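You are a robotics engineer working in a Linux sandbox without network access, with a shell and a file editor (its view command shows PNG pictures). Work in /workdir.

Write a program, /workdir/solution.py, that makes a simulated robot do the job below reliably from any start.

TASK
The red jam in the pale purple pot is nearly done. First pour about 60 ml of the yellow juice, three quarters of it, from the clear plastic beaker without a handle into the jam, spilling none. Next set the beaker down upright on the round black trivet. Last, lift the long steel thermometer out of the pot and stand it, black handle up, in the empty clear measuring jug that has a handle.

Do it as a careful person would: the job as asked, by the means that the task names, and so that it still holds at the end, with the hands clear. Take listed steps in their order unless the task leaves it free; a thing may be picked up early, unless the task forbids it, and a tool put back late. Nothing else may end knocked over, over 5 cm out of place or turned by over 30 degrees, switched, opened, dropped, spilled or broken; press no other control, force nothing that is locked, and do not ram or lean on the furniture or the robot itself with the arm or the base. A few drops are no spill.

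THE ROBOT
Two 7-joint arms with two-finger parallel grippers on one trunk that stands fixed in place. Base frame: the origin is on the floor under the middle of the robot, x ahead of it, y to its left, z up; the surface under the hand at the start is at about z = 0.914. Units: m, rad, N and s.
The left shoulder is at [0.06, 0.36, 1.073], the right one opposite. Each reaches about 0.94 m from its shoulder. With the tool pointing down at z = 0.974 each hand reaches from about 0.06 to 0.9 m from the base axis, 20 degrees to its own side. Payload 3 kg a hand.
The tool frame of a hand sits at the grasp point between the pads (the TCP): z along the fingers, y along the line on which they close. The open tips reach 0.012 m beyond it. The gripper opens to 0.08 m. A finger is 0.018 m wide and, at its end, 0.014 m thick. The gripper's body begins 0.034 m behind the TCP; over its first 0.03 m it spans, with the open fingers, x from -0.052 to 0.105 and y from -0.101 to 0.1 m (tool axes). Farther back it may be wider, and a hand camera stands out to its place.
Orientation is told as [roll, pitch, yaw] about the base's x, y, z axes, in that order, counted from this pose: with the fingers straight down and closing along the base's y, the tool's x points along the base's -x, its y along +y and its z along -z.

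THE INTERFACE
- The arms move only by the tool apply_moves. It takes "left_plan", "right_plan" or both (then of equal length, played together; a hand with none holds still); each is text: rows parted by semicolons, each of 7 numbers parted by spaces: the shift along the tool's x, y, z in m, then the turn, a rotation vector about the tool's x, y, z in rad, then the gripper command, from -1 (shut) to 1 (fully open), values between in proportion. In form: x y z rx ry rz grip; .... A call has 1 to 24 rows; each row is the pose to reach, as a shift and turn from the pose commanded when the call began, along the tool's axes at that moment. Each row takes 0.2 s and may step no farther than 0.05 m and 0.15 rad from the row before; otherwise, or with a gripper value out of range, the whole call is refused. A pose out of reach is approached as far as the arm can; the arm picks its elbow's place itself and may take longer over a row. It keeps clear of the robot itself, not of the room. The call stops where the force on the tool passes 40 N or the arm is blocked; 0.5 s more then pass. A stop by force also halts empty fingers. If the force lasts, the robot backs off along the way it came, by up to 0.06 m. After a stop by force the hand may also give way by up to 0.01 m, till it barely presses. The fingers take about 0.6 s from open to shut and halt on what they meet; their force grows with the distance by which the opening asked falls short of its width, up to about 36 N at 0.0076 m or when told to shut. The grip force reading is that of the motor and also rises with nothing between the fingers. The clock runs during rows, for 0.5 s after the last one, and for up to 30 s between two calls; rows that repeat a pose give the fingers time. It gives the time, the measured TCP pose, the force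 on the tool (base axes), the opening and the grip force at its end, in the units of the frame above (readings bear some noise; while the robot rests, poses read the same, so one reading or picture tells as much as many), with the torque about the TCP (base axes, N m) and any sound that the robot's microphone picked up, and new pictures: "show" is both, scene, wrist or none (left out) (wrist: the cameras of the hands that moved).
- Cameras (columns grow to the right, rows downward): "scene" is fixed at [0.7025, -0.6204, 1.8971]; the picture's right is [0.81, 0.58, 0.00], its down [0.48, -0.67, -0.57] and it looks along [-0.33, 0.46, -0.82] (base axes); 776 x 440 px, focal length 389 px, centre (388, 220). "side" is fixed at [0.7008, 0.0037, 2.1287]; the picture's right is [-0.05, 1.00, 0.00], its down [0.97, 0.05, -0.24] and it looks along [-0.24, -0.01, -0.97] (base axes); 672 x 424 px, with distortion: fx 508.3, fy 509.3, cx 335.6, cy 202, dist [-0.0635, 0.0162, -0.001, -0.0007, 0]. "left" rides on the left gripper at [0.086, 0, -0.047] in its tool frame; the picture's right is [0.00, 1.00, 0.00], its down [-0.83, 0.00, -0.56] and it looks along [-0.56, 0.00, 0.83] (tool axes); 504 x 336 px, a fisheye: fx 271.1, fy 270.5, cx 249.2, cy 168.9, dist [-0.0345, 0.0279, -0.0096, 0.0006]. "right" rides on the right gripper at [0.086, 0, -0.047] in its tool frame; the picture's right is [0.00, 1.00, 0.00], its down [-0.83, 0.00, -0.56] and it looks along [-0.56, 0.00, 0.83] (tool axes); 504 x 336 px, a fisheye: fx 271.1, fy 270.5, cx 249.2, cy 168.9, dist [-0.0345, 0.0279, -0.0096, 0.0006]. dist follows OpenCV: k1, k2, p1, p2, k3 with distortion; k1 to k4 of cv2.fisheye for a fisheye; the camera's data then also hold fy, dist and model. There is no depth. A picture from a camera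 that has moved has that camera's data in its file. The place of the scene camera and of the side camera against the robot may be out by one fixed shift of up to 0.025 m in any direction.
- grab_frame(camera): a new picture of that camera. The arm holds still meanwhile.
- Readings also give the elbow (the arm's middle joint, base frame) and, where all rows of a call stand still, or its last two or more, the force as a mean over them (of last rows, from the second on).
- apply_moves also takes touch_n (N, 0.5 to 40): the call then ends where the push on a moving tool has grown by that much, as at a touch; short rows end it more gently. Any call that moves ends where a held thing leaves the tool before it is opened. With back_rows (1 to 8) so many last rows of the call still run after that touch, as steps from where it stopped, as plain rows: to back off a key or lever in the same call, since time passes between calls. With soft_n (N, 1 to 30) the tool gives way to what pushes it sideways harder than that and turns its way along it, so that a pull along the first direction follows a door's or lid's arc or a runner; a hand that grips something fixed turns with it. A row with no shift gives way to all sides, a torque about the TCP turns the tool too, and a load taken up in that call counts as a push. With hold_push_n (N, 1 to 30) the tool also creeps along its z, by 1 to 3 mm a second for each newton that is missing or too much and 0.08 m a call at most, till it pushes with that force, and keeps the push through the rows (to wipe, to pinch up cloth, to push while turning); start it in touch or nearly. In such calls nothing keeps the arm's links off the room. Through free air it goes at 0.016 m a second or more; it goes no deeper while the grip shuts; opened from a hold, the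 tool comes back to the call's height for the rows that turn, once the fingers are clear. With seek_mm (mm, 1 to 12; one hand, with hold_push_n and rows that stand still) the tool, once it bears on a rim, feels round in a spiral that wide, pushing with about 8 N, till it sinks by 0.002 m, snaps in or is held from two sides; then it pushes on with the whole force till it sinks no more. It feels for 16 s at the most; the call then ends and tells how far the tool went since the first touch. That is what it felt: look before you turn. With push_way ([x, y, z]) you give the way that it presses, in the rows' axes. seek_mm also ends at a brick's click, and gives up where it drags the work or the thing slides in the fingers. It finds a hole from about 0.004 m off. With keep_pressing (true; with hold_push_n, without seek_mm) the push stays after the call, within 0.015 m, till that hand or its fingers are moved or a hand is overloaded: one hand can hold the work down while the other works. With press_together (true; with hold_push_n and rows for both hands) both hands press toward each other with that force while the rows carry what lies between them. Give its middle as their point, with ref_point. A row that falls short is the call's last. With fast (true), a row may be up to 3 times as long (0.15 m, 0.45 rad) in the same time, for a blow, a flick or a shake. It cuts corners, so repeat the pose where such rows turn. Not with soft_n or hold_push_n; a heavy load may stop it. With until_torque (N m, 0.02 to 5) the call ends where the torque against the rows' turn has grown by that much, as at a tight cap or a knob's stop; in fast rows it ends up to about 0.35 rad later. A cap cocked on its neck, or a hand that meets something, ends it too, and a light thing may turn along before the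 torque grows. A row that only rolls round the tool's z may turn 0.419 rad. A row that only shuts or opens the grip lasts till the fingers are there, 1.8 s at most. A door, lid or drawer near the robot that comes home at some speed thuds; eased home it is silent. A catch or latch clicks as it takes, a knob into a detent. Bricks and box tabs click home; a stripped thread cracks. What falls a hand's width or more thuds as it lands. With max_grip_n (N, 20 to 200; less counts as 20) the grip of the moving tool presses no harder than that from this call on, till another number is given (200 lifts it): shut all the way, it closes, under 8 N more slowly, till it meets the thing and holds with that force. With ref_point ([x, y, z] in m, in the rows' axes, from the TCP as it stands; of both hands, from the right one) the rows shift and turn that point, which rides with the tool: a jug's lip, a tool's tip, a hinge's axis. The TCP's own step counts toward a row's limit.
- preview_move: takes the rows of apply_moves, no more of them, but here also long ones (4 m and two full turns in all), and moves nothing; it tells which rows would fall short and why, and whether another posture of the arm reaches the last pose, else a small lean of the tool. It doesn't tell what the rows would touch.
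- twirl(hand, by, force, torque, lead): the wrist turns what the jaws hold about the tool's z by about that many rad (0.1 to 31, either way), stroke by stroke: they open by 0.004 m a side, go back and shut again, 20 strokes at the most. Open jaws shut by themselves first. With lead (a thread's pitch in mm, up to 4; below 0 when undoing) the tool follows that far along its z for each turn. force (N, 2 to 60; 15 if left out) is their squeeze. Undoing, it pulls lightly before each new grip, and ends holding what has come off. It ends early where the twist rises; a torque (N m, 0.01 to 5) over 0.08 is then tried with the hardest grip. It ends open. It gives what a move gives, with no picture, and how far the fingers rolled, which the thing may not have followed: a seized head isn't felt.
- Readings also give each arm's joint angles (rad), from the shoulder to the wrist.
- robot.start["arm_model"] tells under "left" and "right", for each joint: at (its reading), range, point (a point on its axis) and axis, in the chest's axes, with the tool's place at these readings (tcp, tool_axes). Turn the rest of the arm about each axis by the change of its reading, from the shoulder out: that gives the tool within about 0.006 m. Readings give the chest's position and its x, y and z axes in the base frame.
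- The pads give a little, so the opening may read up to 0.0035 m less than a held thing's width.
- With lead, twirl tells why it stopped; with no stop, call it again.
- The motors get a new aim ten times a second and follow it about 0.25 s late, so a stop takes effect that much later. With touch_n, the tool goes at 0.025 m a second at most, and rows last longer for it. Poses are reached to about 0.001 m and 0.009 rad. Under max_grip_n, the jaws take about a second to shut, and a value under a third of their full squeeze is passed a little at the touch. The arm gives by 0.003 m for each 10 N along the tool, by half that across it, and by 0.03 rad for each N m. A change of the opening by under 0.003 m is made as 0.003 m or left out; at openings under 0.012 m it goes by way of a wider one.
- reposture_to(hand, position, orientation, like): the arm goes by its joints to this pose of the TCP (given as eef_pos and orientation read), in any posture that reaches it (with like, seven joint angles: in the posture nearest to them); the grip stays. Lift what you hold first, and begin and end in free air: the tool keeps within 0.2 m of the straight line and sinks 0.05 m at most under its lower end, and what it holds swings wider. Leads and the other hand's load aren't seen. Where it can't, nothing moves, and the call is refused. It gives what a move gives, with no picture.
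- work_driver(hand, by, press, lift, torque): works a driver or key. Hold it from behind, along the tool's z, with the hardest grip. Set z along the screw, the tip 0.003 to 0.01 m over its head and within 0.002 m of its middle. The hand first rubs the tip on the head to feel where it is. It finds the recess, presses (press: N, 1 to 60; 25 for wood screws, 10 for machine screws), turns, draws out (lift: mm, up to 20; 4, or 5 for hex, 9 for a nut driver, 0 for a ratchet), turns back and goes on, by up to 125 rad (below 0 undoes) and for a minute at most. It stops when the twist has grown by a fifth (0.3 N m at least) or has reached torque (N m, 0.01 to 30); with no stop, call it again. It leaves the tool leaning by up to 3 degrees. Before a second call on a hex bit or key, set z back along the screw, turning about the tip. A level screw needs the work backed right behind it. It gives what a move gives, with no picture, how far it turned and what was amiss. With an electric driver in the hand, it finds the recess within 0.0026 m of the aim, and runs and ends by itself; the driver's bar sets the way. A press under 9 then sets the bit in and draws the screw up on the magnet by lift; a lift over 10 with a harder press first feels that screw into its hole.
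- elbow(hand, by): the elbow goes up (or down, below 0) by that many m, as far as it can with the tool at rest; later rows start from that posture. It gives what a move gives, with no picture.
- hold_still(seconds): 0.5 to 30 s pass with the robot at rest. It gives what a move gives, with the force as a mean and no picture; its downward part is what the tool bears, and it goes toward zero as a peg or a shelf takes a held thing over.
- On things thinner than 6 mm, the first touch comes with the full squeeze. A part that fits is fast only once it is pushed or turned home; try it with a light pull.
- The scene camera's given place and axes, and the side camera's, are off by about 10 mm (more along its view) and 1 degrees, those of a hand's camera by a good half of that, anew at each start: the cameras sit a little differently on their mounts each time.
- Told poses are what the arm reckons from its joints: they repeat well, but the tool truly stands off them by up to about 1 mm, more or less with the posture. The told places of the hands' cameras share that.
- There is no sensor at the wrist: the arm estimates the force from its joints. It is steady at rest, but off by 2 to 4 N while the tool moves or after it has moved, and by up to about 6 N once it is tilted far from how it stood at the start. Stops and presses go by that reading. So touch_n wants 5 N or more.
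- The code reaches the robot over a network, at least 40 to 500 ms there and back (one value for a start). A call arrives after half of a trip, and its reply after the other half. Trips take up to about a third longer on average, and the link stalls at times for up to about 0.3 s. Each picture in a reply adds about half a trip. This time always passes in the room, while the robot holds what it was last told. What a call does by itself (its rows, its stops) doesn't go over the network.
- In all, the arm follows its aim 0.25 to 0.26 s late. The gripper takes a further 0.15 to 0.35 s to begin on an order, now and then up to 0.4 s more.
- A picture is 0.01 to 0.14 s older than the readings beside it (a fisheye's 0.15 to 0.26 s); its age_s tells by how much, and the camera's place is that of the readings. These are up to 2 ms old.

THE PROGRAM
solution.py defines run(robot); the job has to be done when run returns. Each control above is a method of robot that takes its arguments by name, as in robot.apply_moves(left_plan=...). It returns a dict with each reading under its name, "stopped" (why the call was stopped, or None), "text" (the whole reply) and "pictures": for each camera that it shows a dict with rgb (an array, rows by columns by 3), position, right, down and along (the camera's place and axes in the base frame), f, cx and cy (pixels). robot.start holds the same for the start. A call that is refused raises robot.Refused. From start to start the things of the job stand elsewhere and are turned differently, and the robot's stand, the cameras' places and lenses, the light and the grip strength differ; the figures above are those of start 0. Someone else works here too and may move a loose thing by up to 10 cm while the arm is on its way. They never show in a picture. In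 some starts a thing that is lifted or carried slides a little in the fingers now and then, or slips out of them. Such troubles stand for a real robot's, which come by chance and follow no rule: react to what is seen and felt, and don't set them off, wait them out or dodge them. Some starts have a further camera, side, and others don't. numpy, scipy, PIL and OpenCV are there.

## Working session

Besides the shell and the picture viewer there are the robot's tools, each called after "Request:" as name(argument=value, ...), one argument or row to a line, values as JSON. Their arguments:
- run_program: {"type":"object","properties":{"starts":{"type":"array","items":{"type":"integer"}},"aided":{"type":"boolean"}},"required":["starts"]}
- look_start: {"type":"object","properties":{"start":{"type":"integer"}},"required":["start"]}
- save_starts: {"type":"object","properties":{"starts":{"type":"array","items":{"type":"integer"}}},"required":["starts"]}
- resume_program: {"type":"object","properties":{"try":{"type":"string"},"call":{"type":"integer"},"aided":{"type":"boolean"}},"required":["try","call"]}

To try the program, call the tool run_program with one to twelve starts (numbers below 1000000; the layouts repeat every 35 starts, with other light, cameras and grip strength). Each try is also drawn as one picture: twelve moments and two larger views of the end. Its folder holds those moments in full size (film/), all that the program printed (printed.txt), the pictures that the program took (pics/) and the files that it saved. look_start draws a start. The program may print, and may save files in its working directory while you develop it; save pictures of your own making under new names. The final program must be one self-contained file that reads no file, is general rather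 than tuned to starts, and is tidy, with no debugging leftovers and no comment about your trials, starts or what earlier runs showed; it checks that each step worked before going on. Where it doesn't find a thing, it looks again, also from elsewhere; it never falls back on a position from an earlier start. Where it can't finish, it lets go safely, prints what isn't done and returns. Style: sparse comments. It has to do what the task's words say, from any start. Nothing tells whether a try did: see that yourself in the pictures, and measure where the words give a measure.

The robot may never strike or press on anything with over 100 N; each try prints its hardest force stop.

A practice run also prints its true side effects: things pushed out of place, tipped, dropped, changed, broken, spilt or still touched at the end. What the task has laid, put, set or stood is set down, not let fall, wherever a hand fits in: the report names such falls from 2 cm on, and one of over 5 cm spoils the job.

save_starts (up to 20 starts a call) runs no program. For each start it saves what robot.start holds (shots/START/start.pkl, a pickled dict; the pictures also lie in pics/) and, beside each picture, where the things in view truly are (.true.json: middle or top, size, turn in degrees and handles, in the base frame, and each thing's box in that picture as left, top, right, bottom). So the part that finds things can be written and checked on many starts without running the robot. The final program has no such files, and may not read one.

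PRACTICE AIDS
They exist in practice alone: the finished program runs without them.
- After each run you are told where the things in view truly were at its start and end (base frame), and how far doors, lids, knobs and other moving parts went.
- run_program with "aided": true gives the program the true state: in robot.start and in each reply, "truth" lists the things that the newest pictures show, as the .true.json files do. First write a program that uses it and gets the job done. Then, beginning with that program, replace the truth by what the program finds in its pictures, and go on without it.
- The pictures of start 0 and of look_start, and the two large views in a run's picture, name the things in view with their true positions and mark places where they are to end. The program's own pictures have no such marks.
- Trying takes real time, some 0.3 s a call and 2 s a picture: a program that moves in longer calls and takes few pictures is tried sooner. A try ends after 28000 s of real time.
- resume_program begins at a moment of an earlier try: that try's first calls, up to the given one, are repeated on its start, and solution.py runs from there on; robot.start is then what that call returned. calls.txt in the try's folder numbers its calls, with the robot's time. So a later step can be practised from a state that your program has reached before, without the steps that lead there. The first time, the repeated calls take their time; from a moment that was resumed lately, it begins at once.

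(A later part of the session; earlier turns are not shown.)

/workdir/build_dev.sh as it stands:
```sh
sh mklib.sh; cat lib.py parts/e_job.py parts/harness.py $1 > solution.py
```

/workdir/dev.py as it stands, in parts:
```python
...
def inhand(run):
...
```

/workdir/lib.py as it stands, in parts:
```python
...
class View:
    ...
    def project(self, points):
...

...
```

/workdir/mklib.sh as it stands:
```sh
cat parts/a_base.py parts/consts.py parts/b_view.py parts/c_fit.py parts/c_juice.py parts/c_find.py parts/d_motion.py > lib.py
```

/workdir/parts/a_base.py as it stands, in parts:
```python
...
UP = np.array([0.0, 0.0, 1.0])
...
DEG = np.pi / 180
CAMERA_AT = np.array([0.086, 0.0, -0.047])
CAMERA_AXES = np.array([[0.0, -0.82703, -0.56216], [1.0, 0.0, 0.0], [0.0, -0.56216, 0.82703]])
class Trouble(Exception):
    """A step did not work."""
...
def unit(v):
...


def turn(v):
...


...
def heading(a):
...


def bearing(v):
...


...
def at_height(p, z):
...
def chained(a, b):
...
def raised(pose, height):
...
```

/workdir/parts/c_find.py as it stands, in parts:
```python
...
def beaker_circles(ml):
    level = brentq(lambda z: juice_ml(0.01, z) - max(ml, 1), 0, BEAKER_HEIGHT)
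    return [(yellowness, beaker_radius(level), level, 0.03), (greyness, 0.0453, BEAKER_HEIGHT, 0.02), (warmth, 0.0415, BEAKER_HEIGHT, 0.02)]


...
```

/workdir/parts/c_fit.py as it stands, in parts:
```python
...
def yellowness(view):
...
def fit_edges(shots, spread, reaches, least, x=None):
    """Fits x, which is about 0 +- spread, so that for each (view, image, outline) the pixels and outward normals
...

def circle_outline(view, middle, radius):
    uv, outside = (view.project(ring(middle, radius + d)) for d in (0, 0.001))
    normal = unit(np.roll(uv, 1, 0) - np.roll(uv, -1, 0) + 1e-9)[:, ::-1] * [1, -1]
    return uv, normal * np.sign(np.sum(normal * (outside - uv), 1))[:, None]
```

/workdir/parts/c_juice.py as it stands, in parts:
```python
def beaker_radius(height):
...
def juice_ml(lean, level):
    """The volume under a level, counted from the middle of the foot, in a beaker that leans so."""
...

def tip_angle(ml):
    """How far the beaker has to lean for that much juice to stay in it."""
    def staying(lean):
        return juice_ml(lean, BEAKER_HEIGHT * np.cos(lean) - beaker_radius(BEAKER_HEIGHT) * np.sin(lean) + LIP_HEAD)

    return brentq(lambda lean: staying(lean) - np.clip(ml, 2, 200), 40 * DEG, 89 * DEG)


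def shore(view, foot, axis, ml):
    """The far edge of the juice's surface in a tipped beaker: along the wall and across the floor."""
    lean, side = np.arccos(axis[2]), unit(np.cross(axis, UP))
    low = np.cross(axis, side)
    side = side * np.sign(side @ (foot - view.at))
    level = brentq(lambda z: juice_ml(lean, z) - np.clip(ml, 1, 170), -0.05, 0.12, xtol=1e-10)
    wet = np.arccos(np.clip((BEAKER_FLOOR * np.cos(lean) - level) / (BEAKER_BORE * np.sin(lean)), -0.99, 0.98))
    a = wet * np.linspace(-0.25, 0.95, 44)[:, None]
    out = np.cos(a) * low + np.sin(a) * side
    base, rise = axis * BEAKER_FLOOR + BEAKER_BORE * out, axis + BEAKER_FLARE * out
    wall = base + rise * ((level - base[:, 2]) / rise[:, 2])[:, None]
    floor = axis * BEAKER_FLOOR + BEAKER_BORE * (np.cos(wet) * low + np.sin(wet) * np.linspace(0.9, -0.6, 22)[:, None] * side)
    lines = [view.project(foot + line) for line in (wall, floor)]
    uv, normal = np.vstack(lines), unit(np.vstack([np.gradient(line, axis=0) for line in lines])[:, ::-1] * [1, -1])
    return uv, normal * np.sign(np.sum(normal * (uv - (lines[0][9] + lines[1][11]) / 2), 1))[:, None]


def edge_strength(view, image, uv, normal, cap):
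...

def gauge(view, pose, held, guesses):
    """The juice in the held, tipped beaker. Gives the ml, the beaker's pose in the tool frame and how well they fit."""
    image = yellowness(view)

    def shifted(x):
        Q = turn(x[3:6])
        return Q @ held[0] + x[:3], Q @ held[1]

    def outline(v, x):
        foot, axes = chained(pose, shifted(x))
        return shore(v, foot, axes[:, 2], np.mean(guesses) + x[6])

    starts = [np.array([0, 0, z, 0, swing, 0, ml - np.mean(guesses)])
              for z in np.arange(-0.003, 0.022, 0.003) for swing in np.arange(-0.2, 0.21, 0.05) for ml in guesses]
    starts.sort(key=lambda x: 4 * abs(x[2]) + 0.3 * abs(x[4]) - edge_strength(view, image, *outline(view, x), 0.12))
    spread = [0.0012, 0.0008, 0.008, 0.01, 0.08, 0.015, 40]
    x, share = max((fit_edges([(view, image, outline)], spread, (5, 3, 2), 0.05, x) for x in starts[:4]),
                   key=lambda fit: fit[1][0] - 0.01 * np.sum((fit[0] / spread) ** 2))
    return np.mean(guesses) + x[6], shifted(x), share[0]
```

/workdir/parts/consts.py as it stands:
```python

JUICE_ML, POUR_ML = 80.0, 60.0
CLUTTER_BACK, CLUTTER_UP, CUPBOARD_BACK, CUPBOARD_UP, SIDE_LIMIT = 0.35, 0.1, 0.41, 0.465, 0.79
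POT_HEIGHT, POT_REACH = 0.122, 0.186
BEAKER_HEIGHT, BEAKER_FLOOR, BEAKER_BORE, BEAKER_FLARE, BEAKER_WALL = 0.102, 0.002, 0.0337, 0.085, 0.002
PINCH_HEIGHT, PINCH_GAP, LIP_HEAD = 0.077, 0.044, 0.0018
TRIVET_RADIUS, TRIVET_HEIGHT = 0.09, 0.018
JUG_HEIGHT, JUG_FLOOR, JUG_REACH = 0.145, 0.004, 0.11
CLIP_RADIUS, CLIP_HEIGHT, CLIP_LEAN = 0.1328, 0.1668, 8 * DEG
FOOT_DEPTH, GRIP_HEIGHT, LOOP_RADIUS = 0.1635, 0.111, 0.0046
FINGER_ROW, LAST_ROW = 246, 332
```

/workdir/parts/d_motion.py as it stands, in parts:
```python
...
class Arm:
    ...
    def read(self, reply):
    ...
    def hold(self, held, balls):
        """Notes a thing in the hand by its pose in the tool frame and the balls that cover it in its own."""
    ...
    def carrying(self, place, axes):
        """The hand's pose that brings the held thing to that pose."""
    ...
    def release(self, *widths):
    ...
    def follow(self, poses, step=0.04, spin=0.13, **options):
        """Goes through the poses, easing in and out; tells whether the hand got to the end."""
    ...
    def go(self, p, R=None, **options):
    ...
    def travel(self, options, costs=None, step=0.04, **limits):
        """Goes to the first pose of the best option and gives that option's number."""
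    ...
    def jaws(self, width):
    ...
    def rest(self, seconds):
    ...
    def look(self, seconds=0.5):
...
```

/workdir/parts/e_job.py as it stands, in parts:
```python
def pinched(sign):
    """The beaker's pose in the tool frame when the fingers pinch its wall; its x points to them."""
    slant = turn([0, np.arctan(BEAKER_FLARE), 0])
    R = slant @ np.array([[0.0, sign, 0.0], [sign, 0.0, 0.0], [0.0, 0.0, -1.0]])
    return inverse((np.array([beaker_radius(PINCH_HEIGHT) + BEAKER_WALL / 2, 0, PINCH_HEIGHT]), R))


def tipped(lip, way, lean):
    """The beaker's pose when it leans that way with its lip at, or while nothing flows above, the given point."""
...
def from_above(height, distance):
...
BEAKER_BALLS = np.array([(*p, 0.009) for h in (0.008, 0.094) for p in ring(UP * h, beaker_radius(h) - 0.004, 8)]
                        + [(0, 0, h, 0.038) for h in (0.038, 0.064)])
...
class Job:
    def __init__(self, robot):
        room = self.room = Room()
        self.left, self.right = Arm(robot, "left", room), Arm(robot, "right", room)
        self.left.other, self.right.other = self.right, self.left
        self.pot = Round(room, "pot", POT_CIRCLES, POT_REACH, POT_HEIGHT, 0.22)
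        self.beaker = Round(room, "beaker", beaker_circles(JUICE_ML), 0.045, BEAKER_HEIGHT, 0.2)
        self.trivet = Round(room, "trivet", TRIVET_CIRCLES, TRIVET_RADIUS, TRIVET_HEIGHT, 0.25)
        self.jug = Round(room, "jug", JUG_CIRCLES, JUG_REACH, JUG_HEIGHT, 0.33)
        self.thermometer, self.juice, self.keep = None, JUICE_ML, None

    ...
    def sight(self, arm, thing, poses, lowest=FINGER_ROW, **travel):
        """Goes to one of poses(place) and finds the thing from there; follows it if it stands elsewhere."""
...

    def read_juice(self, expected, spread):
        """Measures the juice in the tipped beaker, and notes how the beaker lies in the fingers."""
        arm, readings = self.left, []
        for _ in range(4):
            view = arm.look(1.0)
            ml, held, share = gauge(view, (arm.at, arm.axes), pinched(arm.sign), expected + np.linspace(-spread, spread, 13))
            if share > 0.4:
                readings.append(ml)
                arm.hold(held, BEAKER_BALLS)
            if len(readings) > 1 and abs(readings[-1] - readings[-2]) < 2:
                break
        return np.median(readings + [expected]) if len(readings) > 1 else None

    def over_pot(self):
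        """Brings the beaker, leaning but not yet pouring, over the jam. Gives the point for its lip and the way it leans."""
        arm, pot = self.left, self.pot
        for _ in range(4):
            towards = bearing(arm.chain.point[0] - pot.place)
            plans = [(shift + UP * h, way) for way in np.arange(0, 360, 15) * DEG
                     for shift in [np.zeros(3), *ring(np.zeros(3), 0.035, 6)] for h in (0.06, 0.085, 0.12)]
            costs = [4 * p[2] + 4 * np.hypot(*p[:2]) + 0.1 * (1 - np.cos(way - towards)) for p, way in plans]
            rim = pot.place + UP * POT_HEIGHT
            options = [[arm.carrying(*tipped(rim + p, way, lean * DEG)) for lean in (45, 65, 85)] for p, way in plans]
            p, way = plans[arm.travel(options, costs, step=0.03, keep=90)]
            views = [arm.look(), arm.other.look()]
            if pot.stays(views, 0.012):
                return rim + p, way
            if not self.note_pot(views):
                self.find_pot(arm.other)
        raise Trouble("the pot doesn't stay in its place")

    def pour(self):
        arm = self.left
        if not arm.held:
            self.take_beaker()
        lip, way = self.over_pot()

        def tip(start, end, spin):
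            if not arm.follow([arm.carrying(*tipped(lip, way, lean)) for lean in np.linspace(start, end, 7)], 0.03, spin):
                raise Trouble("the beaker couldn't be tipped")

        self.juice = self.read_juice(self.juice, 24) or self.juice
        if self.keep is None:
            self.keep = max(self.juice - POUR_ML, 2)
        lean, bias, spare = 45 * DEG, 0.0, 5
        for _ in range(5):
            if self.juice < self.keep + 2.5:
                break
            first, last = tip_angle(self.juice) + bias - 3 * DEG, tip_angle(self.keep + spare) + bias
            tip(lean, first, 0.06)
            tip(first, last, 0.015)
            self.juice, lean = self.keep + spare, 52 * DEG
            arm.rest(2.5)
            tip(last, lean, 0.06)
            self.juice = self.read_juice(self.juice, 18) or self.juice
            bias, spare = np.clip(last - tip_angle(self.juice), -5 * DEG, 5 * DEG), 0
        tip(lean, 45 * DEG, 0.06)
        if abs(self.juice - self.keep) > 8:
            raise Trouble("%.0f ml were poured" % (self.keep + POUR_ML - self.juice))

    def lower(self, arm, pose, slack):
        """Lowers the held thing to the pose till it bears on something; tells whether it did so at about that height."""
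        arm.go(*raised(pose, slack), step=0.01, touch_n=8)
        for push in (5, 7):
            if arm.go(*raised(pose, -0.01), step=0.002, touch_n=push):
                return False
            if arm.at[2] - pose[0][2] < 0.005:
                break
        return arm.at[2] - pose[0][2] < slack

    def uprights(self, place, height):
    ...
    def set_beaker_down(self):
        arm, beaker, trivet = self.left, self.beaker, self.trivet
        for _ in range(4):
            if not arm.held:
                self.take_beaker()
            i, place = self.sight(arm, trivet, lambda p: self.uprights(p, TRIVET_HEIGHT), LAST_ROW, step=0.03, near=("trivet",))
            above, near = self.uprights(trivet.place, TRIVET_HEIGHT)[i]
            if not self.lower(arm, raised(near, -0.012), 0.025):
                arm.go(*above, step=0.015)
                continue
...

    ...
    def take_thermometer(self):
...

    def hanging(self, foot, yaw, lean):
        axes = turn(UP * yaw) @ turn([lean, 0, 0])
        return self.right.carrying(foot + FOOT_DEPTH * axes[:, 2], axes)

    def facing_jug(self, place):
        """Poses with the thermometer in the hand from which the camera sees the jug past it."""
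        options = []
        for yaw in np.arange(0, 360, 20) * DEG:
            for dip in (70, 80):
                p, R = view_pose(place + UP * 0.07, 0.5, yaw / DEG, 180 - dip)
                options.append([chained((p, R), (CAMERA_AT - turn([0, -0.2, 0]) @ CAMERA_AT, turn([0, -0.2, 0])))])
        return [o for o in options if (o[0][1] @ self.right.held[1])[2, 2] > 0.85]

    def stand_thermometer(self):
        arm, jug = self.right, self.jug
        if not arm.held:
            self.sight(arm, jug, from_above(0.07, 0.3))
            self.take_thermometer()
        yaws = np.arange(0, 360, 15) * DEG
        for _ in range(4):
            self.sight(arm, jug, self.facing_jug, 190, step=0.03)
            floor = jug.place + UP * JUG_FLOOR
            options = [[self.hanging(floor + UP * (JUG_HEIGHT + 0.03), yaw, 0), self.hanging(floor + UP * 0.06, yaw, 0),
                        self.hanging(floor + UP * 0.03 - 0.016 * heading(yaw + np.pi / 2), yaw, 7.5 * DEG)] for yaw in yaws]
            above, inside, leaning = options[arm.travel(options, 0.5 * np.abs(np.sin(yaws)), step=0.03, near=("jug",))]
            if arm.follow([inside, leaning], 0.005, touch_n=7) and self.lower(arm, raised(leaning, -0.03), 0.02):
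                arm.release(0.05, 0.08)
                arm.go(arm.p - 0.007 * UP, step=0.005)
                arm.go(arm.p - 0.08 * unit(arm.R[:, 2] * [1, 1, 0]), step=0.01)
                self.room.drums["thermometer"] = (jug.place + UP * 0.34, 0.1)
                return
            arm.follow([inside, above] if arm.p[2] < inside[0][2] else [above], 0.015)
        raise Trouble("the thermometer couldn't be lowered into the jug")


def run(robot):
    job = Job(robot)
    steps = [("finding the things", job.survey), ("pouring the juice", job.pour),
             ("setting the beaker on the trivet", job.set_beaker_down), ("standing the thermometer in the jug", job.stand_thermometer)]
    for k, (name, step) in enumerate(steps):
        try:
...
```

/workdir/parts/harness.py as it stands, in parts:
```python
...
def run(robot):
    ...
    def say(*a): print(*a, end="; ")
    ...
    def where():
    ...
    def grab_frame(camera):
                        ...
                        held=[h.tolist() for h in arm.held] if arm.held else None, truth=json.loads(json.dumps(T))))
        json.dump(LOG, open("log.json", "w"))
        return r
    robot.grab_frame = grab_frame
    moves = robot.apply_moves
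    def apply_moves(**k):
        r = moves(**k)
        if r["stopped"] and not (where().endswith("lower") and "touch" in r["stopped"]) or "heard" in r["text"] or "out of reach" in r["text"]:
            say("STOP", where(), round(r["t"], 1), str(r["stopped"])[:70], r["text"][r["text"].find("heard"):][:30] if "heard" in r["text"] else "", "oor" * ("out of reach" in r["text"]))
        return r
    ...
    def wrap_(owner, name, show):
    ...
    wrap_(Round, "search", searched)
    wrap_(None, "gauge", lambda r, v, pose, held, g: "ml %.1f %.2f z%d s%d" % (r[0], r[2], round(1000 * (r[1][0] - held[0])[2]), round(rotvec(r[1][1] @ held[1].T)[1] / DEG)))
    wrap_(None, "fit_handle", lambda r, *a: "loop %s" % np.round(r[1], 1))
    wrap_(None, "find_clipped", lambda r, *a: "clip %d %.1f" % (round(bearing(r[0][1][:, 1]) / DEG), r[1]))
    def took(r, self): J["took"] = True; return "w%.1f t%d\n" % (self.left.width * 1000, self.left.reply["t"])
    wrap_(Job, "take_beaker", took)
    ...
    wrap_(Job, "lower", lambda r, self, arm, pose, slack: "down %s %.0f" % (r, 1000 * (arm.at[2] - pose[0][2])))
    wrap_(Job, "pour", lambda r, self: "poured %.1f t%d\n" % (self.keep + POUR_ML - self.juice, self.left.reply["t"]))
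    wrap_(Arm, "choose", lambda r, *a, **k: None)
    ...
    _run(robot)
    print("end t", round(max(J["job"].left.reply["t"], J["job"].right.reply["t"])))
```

View /workdir/v/a.png

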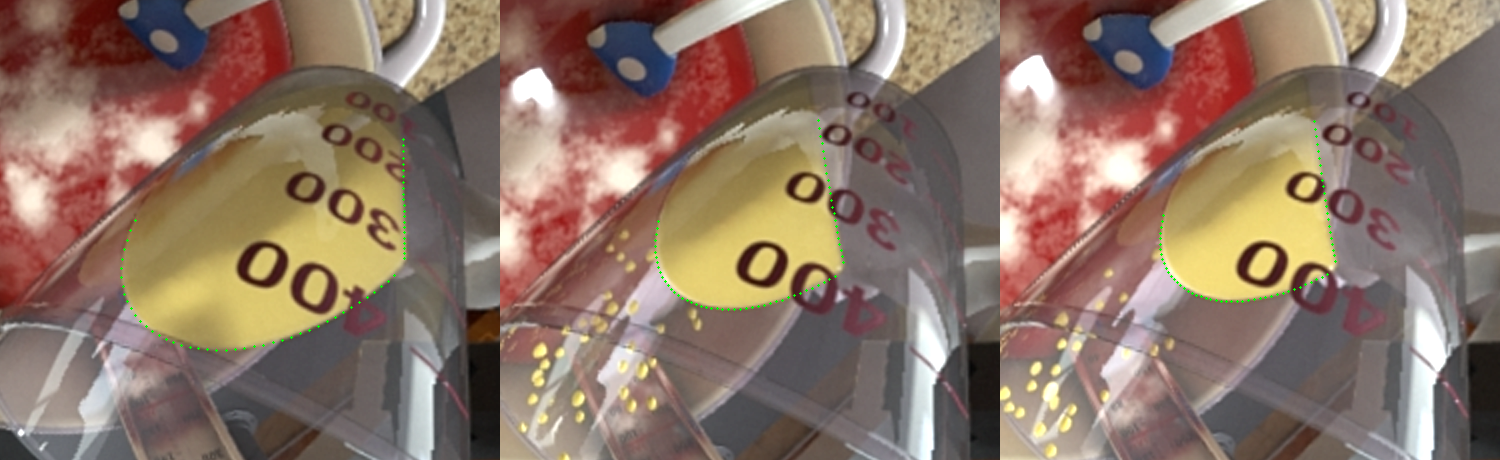

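```bash
cd /workdir && python - <<'E'
import re
def sub(path,a,b,cnt=1):
    s=open(path).read(); assert a in s,(path,a[:50]); open(path,'w').write(s.replace(a,b))
def between(path,a,b,new):
    s=open(path).read(); i=s.index(a); j=s.index(b,i) if b else len(s); open(path,'w').write(s[:i]+new+s[j:])
sub('parts/consts.py','JUICE_ML, POUR_ML = 80.0, 60.0','JUICE_ML, POUR_SHARE = 80.0, 0.75')
sub('parts/consts.py','BEAKER_FLARE, BEAKER_WALL = 0.102, 0.002, 0.0337, 0.085, 0.002','BEAKER_FLARE = 0.102, 0.002, 0.0337, 0.085')
sub('parts/consts.py','PINCH_HEIGHT, PINCH_GAP, LIP_HEAD = 0.077, 0.044, 0.0018','PINCH_HEIGHT, PINCH_RADIUS, PINCH_GAP, LIP_HEAD = 0.077, 0.0393, 0.044, 0.0023')
sub('parts/e_job.py','beaker_radius(PINCH_HEIGHT) + BEAKER_WALL / 2','PINCH_RADIUS')
between('parts/c_fit.py','def circle_outline',None,'''def circle_outline(view, middle, radius, angles=np.arange(0, 360, 4) * DEG):
    uv, outside = (view.project(middle + (radius + d) * heading(angles)) for d in (0, 0.001))
    normal = unit(np.gradient(uv, axis=0) + 1e-9)[:, ::-1] * [1, -1]
    return uv, normal * np.sign(np.sum(normal * (outside - uv), 1))[:, None]
''')
sub('parts/c_juice.py','def tip_angle','''def juice_level(lean, ml):
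    return brentq(lambda z: juice_ml(lean, z) - np.clip(ml, 1, 170), -0.05, 0.12, xtol=1e-10)


def tip_angle''')
sub('parts/c_juice.py','''    """The far edge of the juice's surface in a tipped beaker: along the wall and across the floor."""
    lean, side = np.arccos(axis[2]), unit(np.cross(axis, UP))
''','''    """The far edge of the juice's surface: along the wall and, in a tipped beaker, across the floor."""
    if axis[2] < np.cos(28 * DEG):
        return wedge(view, foot, axis, ml)
    level = juice_level(0.01, ml)
    return circle_outline(view, foot + axis * level, beaker_radius(level), bearing(foot - view.at) + np.linspace(-2, 2, 66))


def wedge(view, foot, axis, ml):
    lean, side = np.arccos(axis[2]), unit(np.cross(axis, UP))
''')
sub('parts/c_juice.py','level = brentq(lambda z: juice_ml(lean, z) - np.clip(ml, 1, 170), -0.05, 0.12, xtol=1e-10)\n    wet','level = juice_level(lean, ml)\n    wet')
between('parts/c_juice.py','def gauge',None,'''def gauge(view, pose, held, ml, doubt):
    """Fits the juice in the held beaker, which is ml +- doubt. Gives the ml, the beaker's pose in the tool frame and how well they fit."""
    image = yellowness(view)

    def shifted(x):
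        return chained((x[:3], turn(x[3:6])), held)

    def outline(v, x):
        foot, axes = chained(pose, shifted(x))
        return shore(v, foot, axes[:, 2], ml + x[6])

    starts = [np.array([0, 0, z, 0, swing, 0, more]) for z in np.arange(-0.003, 0.025, 0.003)
              for swing in np.arange(-0.3, 0.31, 0.05) for more in np.linspace(-doubt, doubt, 2 * int(doubt / 4) + 1)]
    starts.sort(key=lambda x: 4 * abs(x[2]) + 0.3 * abs(x[4]) - edge_strength(view, image, *outline(view, x), 0.12))
    spread = [0.0012, 0.0008, 0.008, 0.01, 0.08, 0.015, 2 * doubt]
    x, share = max((fit_edges([(view, image, outline)], spread, (5, 3, 2), 0.05, x) for x in starts[:4]),
                   key=lambda fit: fit[1][0] - 0.01 * np.sum((fit[0] / spread) ** 2))
    return ml + x[6], shifted(x), share[0]
''')
sub('parts/c_find.py','level = brentq(lambda z: juice_ml(0.01, z) - max(ml, 1), 0, BEAKER_HEIGHT)','level = juice_level(0.01, ml)')
J='parts/e_job.py'
between(J,'    def read_juice','    def over_pot','''    def read_juice(self, doubt, view=None):
        """Measures the juice in the held beaker, and notes how the beaker lies in the fingers."""
        arm, readings = self.left, []
        for _ in range(3):
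            ml, held, share = gauge(view or arm.look(1.0), (arm.at, arm.axes), pinched(arm.sign), self.juice, doubt)
            view = None
            if share > 0.4:
                readings.append(ml)
                arm.hold(held, BEAKER_BALLS)
                if share > 0.5 and abs(ml - self.juice) < 4:
                    break
        if readings:
            self.juice = np.median(readings)

''')
between(J,'        self.juice = self.read_juice(self.juice, 24)','    def lower','''        self.read_juice(20)
        if self.start is None:
            self.start = self.juice
        keep = self.start * (1 - POUR_SHARE)
        lean, bias, spare = 45 * DEG, 0.0, 1
        for _ in range(5):
            if self.juice < keep + 3:
                break
            first, last = tip_angle(self.juice) + bias - 3 * DEG, tip_angle(keep + spare) + bias
            tip(lean, first, 0.06)
            tip(first, last, 0.015)
            self.juice, lean = keep + spare, 52 * DEG
            arm.rest(2.5)
            tip(last, lean, 0.06)
            self.read_juice(20)
            bias, spare = np.clip(last - tip_angle(self.juice), -5 * DEG, 5 * DEG), 0
        if abs(self.juice - keep) > 8:
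            raise Trouble("%.0f ml were poured" % (self.start - self.juice))

''')
sub(J,'self.thermometer, self.juice, self.keep = None, JUICE_ML, None','self.thermometer, self.juice, self.start = None, JUICE_ML, None')
sub(J,'''            above, near = self.uprights(trivet.place, TRIVET_HEIGHT)[i]
''','''            self.read_juice(1)
            above, near = self.uprights(trivet.place, TRIVET_HEIGHT)[i]
''')
between(J,'    def hanging','def run','''    def hanging(self, foot, yaw, lean):
        """The hand's pose with the thermometer's foot there and its handle leaning away from the hand, towards yaw."""
        away = np.sign(self.right.held[1][2, 1])
        axes = turn(UP * (yaw - away * np.pi / 2)) @ turn([-away * lean, 0, 0])
        return self.right.carrying(foot + FOOT_DEPTH * axes[:, 2], axes)

    def facing_jug(self, place):
        """Poses with the thermometer in the hand from which the camera sees the jug past it."""
        options = []
        for yaw in np.arange(0, 360, 20) * DEG:
            for lean in (28 * DEG, 15 * DEG):
                R = self.hanging(place, yaw, lean)[1]
                ray = R @ CAMERA_AXES @ [0, -0.2, 1]
                options.append([(place + UP * 0.07 + ray * 0.47 / ray[2] - R @ CAMERA_AT, R)])
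        return options

    def stand_thermometer(self):
        arm, jug = self.right, self.jug
        if not arm.held:
            self.sight(arm, jug, from_above(0.07, 0.3))
            self.take_thermometer()
        yaws = np.arange(0, 360, 15) * DEG
        for shift in (0, 0, 0.025, -0.025):
            self.sight(arm, jug, self.facing_jug, 190, step=0.03)
            options = [[self.hanging(jug.place + UP * (JUG_FLOOR + height) + (shift + ahead) * heading(yaw), yaw, lean * DEG)
                        for height, ahead, lean in ((JUG_HEIGHT + 0.04, 0, 0), (0.1, 0, 0), (0.035, 0.005, 11))] for yaw in yaws]
            above, inside, leaning = options[arm.travel(options, 0.5 * np.abs(np.cos(yaws)), step=0.03, near=("jug",))]
            down = raised(leaning, -0.035)
            if arm.go(*inside, step=0.005, touch_n=7) and arm.go(*leaning, step=0.015) and self.lower(arm, down, 0.028):
                arm.release(0.05)
                arm.go(*raised(down, -0.005), step=0.005)
                arm.jaws(0.08)
                arm.go(arm.p - 0.1 * unit(arm.R[:, 2] * [1, 1, 0]), step=0.01)
                self.room.drums["thermometer"] = (jug.place + UP * 0.34, 0.1)
                return
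            arm.follow([inside, above] if arm.p[2] < inside[0][2] else [above], 0.015)
        raise Trouble("the thermometer couldn't be lowered into the jug")


''')
H='parts/harness.py'
sub(H,'lambda r, v, pose, held, g:','lambda r, v, pose, held, *g:')
sub(H,'(self.keep + POUR_ML - self.juice, self.left.reply["t"])','(self.start - self.juice, self.left.reply["t"])')
sub(H,'not (where().endswith("lower") and "touch" in r["stopped"])','not (where().endswith("lower") and "changed by" in r["stopped"])')
sub(H,'''        json.dump(LOG, open("log.json", "w"))
''','''        json.dump(LOG, open("log.json", "w"))
        t = T.get("measuring beaker" if camera == "left" else "jam thermometer")
        if arm.held and t and any(x["name"] == t["name"] for x in r.get("truth", [])):
            c = arm.axes.T @ (t["centre"] - arm.at)
            if camera in J and np.linalg.norm(c - J[camera]) > 0.0025:
                say("SLID", np.round((c - J[camera]) * 1000).astype(int))
            J[camera] = c
''')
sub(H,'''    def took(r, self)''','''    def held_(r, self, held, balls):
        if "read_juice" not in where(): J[self.side] = held[0] + held[1] @ ([0, 0, .051] if self.side == "left" else [-.004, .0058, 0])
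    wrap_(Arm, "hold", held_)
    def took(r, self)''')
sub(H,'''    print("end t"''','''    if T:
        J["job"].right.look(); t = T["jam thermometer"]
        say("lean", t["tilt"])
    print("end t"''')
E
cat > parts/hook_rest.py <<'E'


def HOOK(G, J, T):
    pour = Job.pour
    def dump(self):
        spot = self.beaker.place
        pour(self)
        arm = self.left
        plans = [(at_height(spot, z) + d, w) for w in np.arange(0, 360, 20) * DEG for z in (1.15, 1.2) for d in (np.zeros(3), np.array([0, 0.08, 0]))]
        lip, way = plans[arm.travel([[arm.carrying(*tipped(*plan, t * DEG)) for t in (45, 72, 98)] for plan in plans], step=0.03, keep=90)]
        arm.follow([arm.carrying(*tipped(lip, way, t * DEG)) for t in np.linspace(45, 98, 7)], 0.03, 0.05)
        arm.rest(5)
        raise Trouble("dumped; gauge said %.1f" % self.juice)
    Job.pour = dump
E
sh build_dev.sh parts/hook_rest.py; python -c "import solution"
```

```text
(no output)
```

Request:
run_program(
  starts=[142,143,144,145],
  aided=true,
)

```text
start 142: the program ran to its end; ended at 103 s after 68 calls; force stops 0; side effects: beaker tipped; spilled 20 ml or g; spilled 20 ml, and the words allow no drop; beaker is still touched; something was spilt; picture: runs/014_start142/film.png
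truly, at the start (base frame, m): measuring beaker middle [0.358, 0.117, 0.965], turned -76.0 degrees; jam pot middle [0.395, -0.162, 0.975], turned 3.0 degrees; trivet top [0.328, 0.316, 0.932], turned -73.0 degrees; jam thermometer middle [0.433, -0.029, 1.08], turned -17.0 degrees; measuring jug top [0.311, -0.604, 0.918], turned -37.0 degrees; thermometer clip middle [0.437, -0.029, 1.024], turned to -7.7 degrees (shut -19.0, open 25.0); jar lid middle [0.695, 0.13, 0.994], turned -80.0 degrees; strawberry middle [0.56, -0.37, 0.929], turned -90.0 degrees; skimmer middle [0.942, -0.28, 1.257], turned -175.0 degrees; strawberry middle [0.6, -0.42, 0.93], turned -23.0 degrees; slotted spoon middle [0.942, -0.38, 1.267], turned 173.0 degrees; strawberry middle [0.64, -0.386, 0.927], turned 46.0 degrees; dotted spatula middle [0.294, -0.198, 1.015], turned 110.0 degrees; dial middle [0.705, 0.015, 0.962], turned to 0.0 degrees (shut 0.0, open 355.0); strawberry middle [0.55, -0.465, 0.929], turned 111.0 degrees; strawberry middle [0.65, -0.455, 0.93], turned 178.0 degrees
truly, at the end (base frame, m): measuring beaker middle [0.391, 0.145, 1.199], turned -18.0 degrees; jam pot middle [0.395, -0.162, 0.975], turned 3.0 degrees; trivet top [0.328, 0.316, 0.932], turned -73.0 degrees; jam thermometer middle [0.433, -0.029, 1.08], turned -17.0 degrees; measuring jug top [0.311, -0.604, 0.918], turned -37.0 degrees; thermometer clip middle [0.437, -0.029, 1.024], turned to -7.8 degrees (shut -19.0, open 25.0); trivet middle [0.328, 0.316, 0.923], turned -73.0 degrees; measuring jug middle [0.323, -0.613, 0.986], turned -37.0 degrees; dotted spatula middle [0.294, -0.198, 1.015], turned 111.0 degrees; strawberry middle [0.55, -0.465, 0.929], turned 111.0 degrees; jar lid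 middle [0.695, 0.13, 0.994], turned -80.0 degrees; strawberry middle [0.56, -0.37, 0.929], turned -90.0 degrees; strawberry middle [0.6, -0.42, 0.93], turned -23.0 degrees; bruised strawberry middle [0.609, -0.507, 0.927], turned -113.0 degrees; capped canning jar middle [0.695, 0.13, 0.956], turned -80.0 degrees; strawberry middle [0.65, -0.455, 0.93], turned 178.0 degrees
truly, parts that move: thermometer clip turns from -19 (shut) to 25 (open) degrees: -7.7 at the start, -7.8 to -7.7 on the way, -7.8 at the end; dial turns from 0 (shut) to 355 (open) degrees: 0 at the start, 0 to 0 on the way, 0 at the end; drawer cabinet top drawer slides from 0 (shut) to 400 (open) mm: 0 at the start, 0 to 0 on the way, 0 at the end
p0.53(1); b0.40(1); t0.62(0); j0.29(1); p0.53(1); clip 73 3.6; b0.43(2); b0.45(2); b0.35(1); w3.4 t55
; p0.29(1); ml 81.0 0.79 z1 s0; ml 20.4 0.73 z1 s0; poured 60.6 t83
; Not done: pouring the juice, setting the beaker on the trivet, standing the thermometer in the jug (dumped; gauge said 20.4).
lean 8; end t 103

start 143: the program ran to its end; ended at 118 s after 68 calls; force stops 0; side effects: beaker tipped; spilled 20 ml or g; spilled 20 ml, and the words allow no drop; beaker is still touched; something was spilt; picture: runs/014_start143/film.png
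truly, at the start (base frame, m): measuring beaker middle [0.35, 0.24, 0.965], turned -90.0 degrees; jam pot middle [0.385, -0.015, 0.975], turned -87.0 degrees; trivet top [0.384, 0.587, 0.932], turned 93.0 degrees; jam thermometer middle [0.519, -0.051, 1.08], turned -106.0 degrees; measuring jug top [0.421, -0.466, 0.918], turned -170.0 degrees; dotted spatula middle [0.348, 0.085, 1.015], turned 21.0 degrees; jar lid middle [0.695, 0.23, 0.994], turned -80.0 degrees; skimmer middle [0.942, -0.18, 1.257], turned -175.0 degrees; strawberry middle [0.56, -0.27, 0.929], turned -90.0 degrees; open canning jar middle [0.695, 0.33, 0.956], turned -60.0 degrees; capped canning jar middle [0.695, 0.23, 0.956], turned -80.0 degrees
truly, at the end (base frame, m): measuring beaker middle [0.37, 0.28, 1.248], turned -25.0 degrees; jam pot middle [0.385, -0.015, 0.975], turned -87.0 degrees; trivet top [0.384, 0.587, 0.932], turned 93.0 degrees; jam thermometer middle [0.519, -0.052, 1.08], turned -106.0 degrees; measuring jug top [0.421, -0.466, 0.918], turned -170.0 degrees; measuring jug middle [0.407, -0.469, 0.986], turned -170.0 degrees; dotted spatula middle [0.348, 0.085, 1.015], turned 22.0 degrees; strawberry middle [0.55, -0.365, 0.929], turned 111.0 degrees; bruised strawberry middle [0.609, -0.407, 0.927], turned -113.0 degrees; dish cloth middle [0.595, -0.52, 0.917], its own corners [[0.516, -0.446, 0.915], [0.516, -0.453, 0.917], [0.52, -0.452, 0.918], [0.524, -0.449, 0.92]], 26% lying open; strawberry middle [0.6, -0.32, 0.93], turned -23.0 degrees; jar lid middle [0.695, 0.23, 0.994], turned -80.0 degrees; strawberry middle [0.56, -0.27, 0.929], turned -90.0 degrees
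truly, parts that move: dial turns from 0 (shut) to 355 (open) degrees: 0 at the start, 0 to 0 on the way, 0 at the end
p0.48(2); b0.41(3); t0.65(2); j0.41(1); p0.49(3); clip -16 3.7; b0.46(4); b0.34(1); b0.28(1); w4.1 t68
; p0.29(1); ml 81.5 0.73 z2 s-4; ml 21.4 0.88 z2 s-4; poured 60.1 t98
; Not done: pouring the juice, setting the beaker on the trivet, standing the thermometer in the jug (dumped; gauge said 21.4).
lean 8; end t 117

start 144: the program ran to its end; ended at 113 s after 68 calls; force stops 0; side effects: beaker tipped; spilled 19 ml or g; spilled 19 ml, and the words allow no drop; beaker is still touched; something was spilt; picture: runs/014_start144/film.png
truly, at the start (base frame, m): measuring beaker middle [0.642, 0.231, 0.965], turned -118.0 degrees; jam pot middle [0.482, -0.045, 0.975], turned -81.0 degrees; trivet top [0.462, 0.432, 0.932], turned -94.0 degrees; jam thermometer middle [0.619, -0.067, 1.08], turned -100.0 degrees; measuring jug top [0.433, -0.449, 0.918], turned -20.0 degrees; thermometer clip middle [0.619, -0.071, 1.024], turned to -7.7 degrees (shut -19.0, open 25.0); dotted spatula middle [0.434, 0.051, 1.015], turned 27.0 degrees; measuring jug middle [0.447, -0.454, 0.986], turned -20.0 degrees; strawberry middle [0.66, -0.32, 0.929], turned -90.0 degrees
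truly, at the end (base frame, m): measuring beaker middle [0.648, 0.355, 1.198], turned 172.0 degrees; jam pot middle [0.482, -0.045, 0.975], turned -81.0 degrees; trivet top [0.462, 0.432, 0.932], turned -94.0 degrees; jam thermometer middle [0.619, -0.067, 1.08], turned -100.0 degrees; measuring jug top [0.433, -0.449, 0.918], turned -20.0 degrees; jar lid middle [0.795, 0.18, 0.994], turned -80.0 degrees; open canning jar middle [0.795, 0.28, 0.956], turned -60.0 degrees; measuring jug middle [0.447, -0.454, 0.986], turned -20.0 degrees; spoon rest middle [0.725, 0.4, 0.928], turned -6.0 degrees; capped canning jar middle [0.795, 0.18, 0.956], turned -80.0 degrees; trivet middle [0.462, 0.432, 0.923], turned -94.0 degrees; mug middle [0.92, 0.227, 1.459], turned -150.0 degrees; ladle middle [0.895, 0.34, 0.958], turned -87.0 degrees; dial middle [0.805, 0.065, 0.962], turned to 0.0 degrees (shut 0.0, open 355.0); dotted spatula middle [0.434, 0.051, 1.015], turned 28.0 degrees; kitchen timer middle [0.805, 0.065, 0.931], turned -100.0 degrees
truly, parts that move: thermometer clip turns from -19 (shut) to 25 (open) degrees: -7.7 at the start, -7.8 to -7.7 on the way, -7.8 at the end; dial turns from 0 (shut) to 355 (open) degrees: 0 at the start, 0 to 0 on the way, 0 at the end
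p0.57(2); b0.25(2); t0.70(1); j0.37(1); p0.59(2); clip -11 2.0; b0.47(3); b0.32(2); b0.27(2); w4.8 t63
; p0.28(2); ml 82.3 0.76 z2 s-1; ml 20.4 0.76 z2 s-1; poured 61.9 t93
; Not done: pouring the juice, setting the beaker on the trivet, standing the thermometer in the jug (dumped; gauge said 20.4).
lean 8; end t 113

start 145: the program ran to its end; ended at 121 s after 68 calls; force stops 0; side effects: beaker tipped; spilled 20 ml or g; spilled 20 ml, and the words allow no drop; beaker is still touched; something was spilt; picture: runs/014_start145/film.png
truly, at the start (base frame, m): measuring beaker middle [0.386, 0.184, 0.965], turned -78.0 degrees; jam pot middle [0.513, -0.033, 0.975], turned -3.0 degrees; trivet top [0.386, 0.457, 0.932], turned 10.0 degrees; jam thermometer middle [0.563, 0.096, 1.08], turned -22.0 degrees; measuring jug top [0.429, -0.522, 0.918], turned 118.0 degrees; dotted spatula middle [0.409, -0.06, 1.015], turned 105.0 degrees; thermometer clip middle [0.567, 0.096, 1.024], turned to -7.7 degrees (shut -19.0, open 25.0); jar lid middle [0.745, 0.18, 0.994], turned -80.0 degrees; open canning jar middle [0.745, 0.28, 0.956], turned -60.0 degrees; spoon rest middle [0.675, 0.4, 0.928], turned -6.0 degrees; capped canning jar middle [0.745, 0.18, 0.956], turned -80.0 degrees
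truly, at the end (base frame, m): measuring beaker middle [0.419, 0.213, 1.199], turned -41.0 degrees; jam pot middle [0.513, -0.033, 0.975], turned -3.0 degrees; trivet top [0.386, 0.457, 0.932], turned 10.0 degrees; jam thermometer middle [0.563, 0.096, 1.08], turned -22.0 degrees; measuring jug top [0.429, -0.522, 0.918], turned 118.0 degrees; measuring jug middle [0.422, -0.509, 0.986], turned 118.0 degrees; dotted spatula middle [0.409, -0.06, 1.015], turned 106.0 degrees; trivet middle [0.386, 0.457, 0.923], turned 10.0 degrees; jar lid middle [0.745, 0.18, 0.994], turned -80.0 degrees; strawberry middle [0.6, -0.415, 0.929], turned 111.0 degrees; strawberry middle [0.61, -0.32, 0.929], turned -90.0 degrees
truly, parts that move: thermometer clip turns from -19 (shut) to 25 (open) degrees: -7.7 at the start, -7.7 to -7.7 on the way, -7.7 at the end; dial turns from 0 (shut) to 355 (open) degrees: 0 at the start, 0 to 0 on the way, 0 at the end
p0.57(0); b0.39(2); t0.69(1); j0.39(1); p0.60(1); clip 66 1.9; b0.43(1); b0.46(1); b0.29(1); w3.2 t69
; p0.26(2); ml 77.1 0.74 z-2 s-1; ml 19.1 0.73 z-2 s0; poured 58.1 t100
; Not done: pouring the juice, setting the beaker on the trivet, standing the thermometer in the jug (dumped; gauge said 19.1).
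lean 8; end t 120
```

```bash
cd /workdir
sh build_dev.sh
```

```text
(no output)
```

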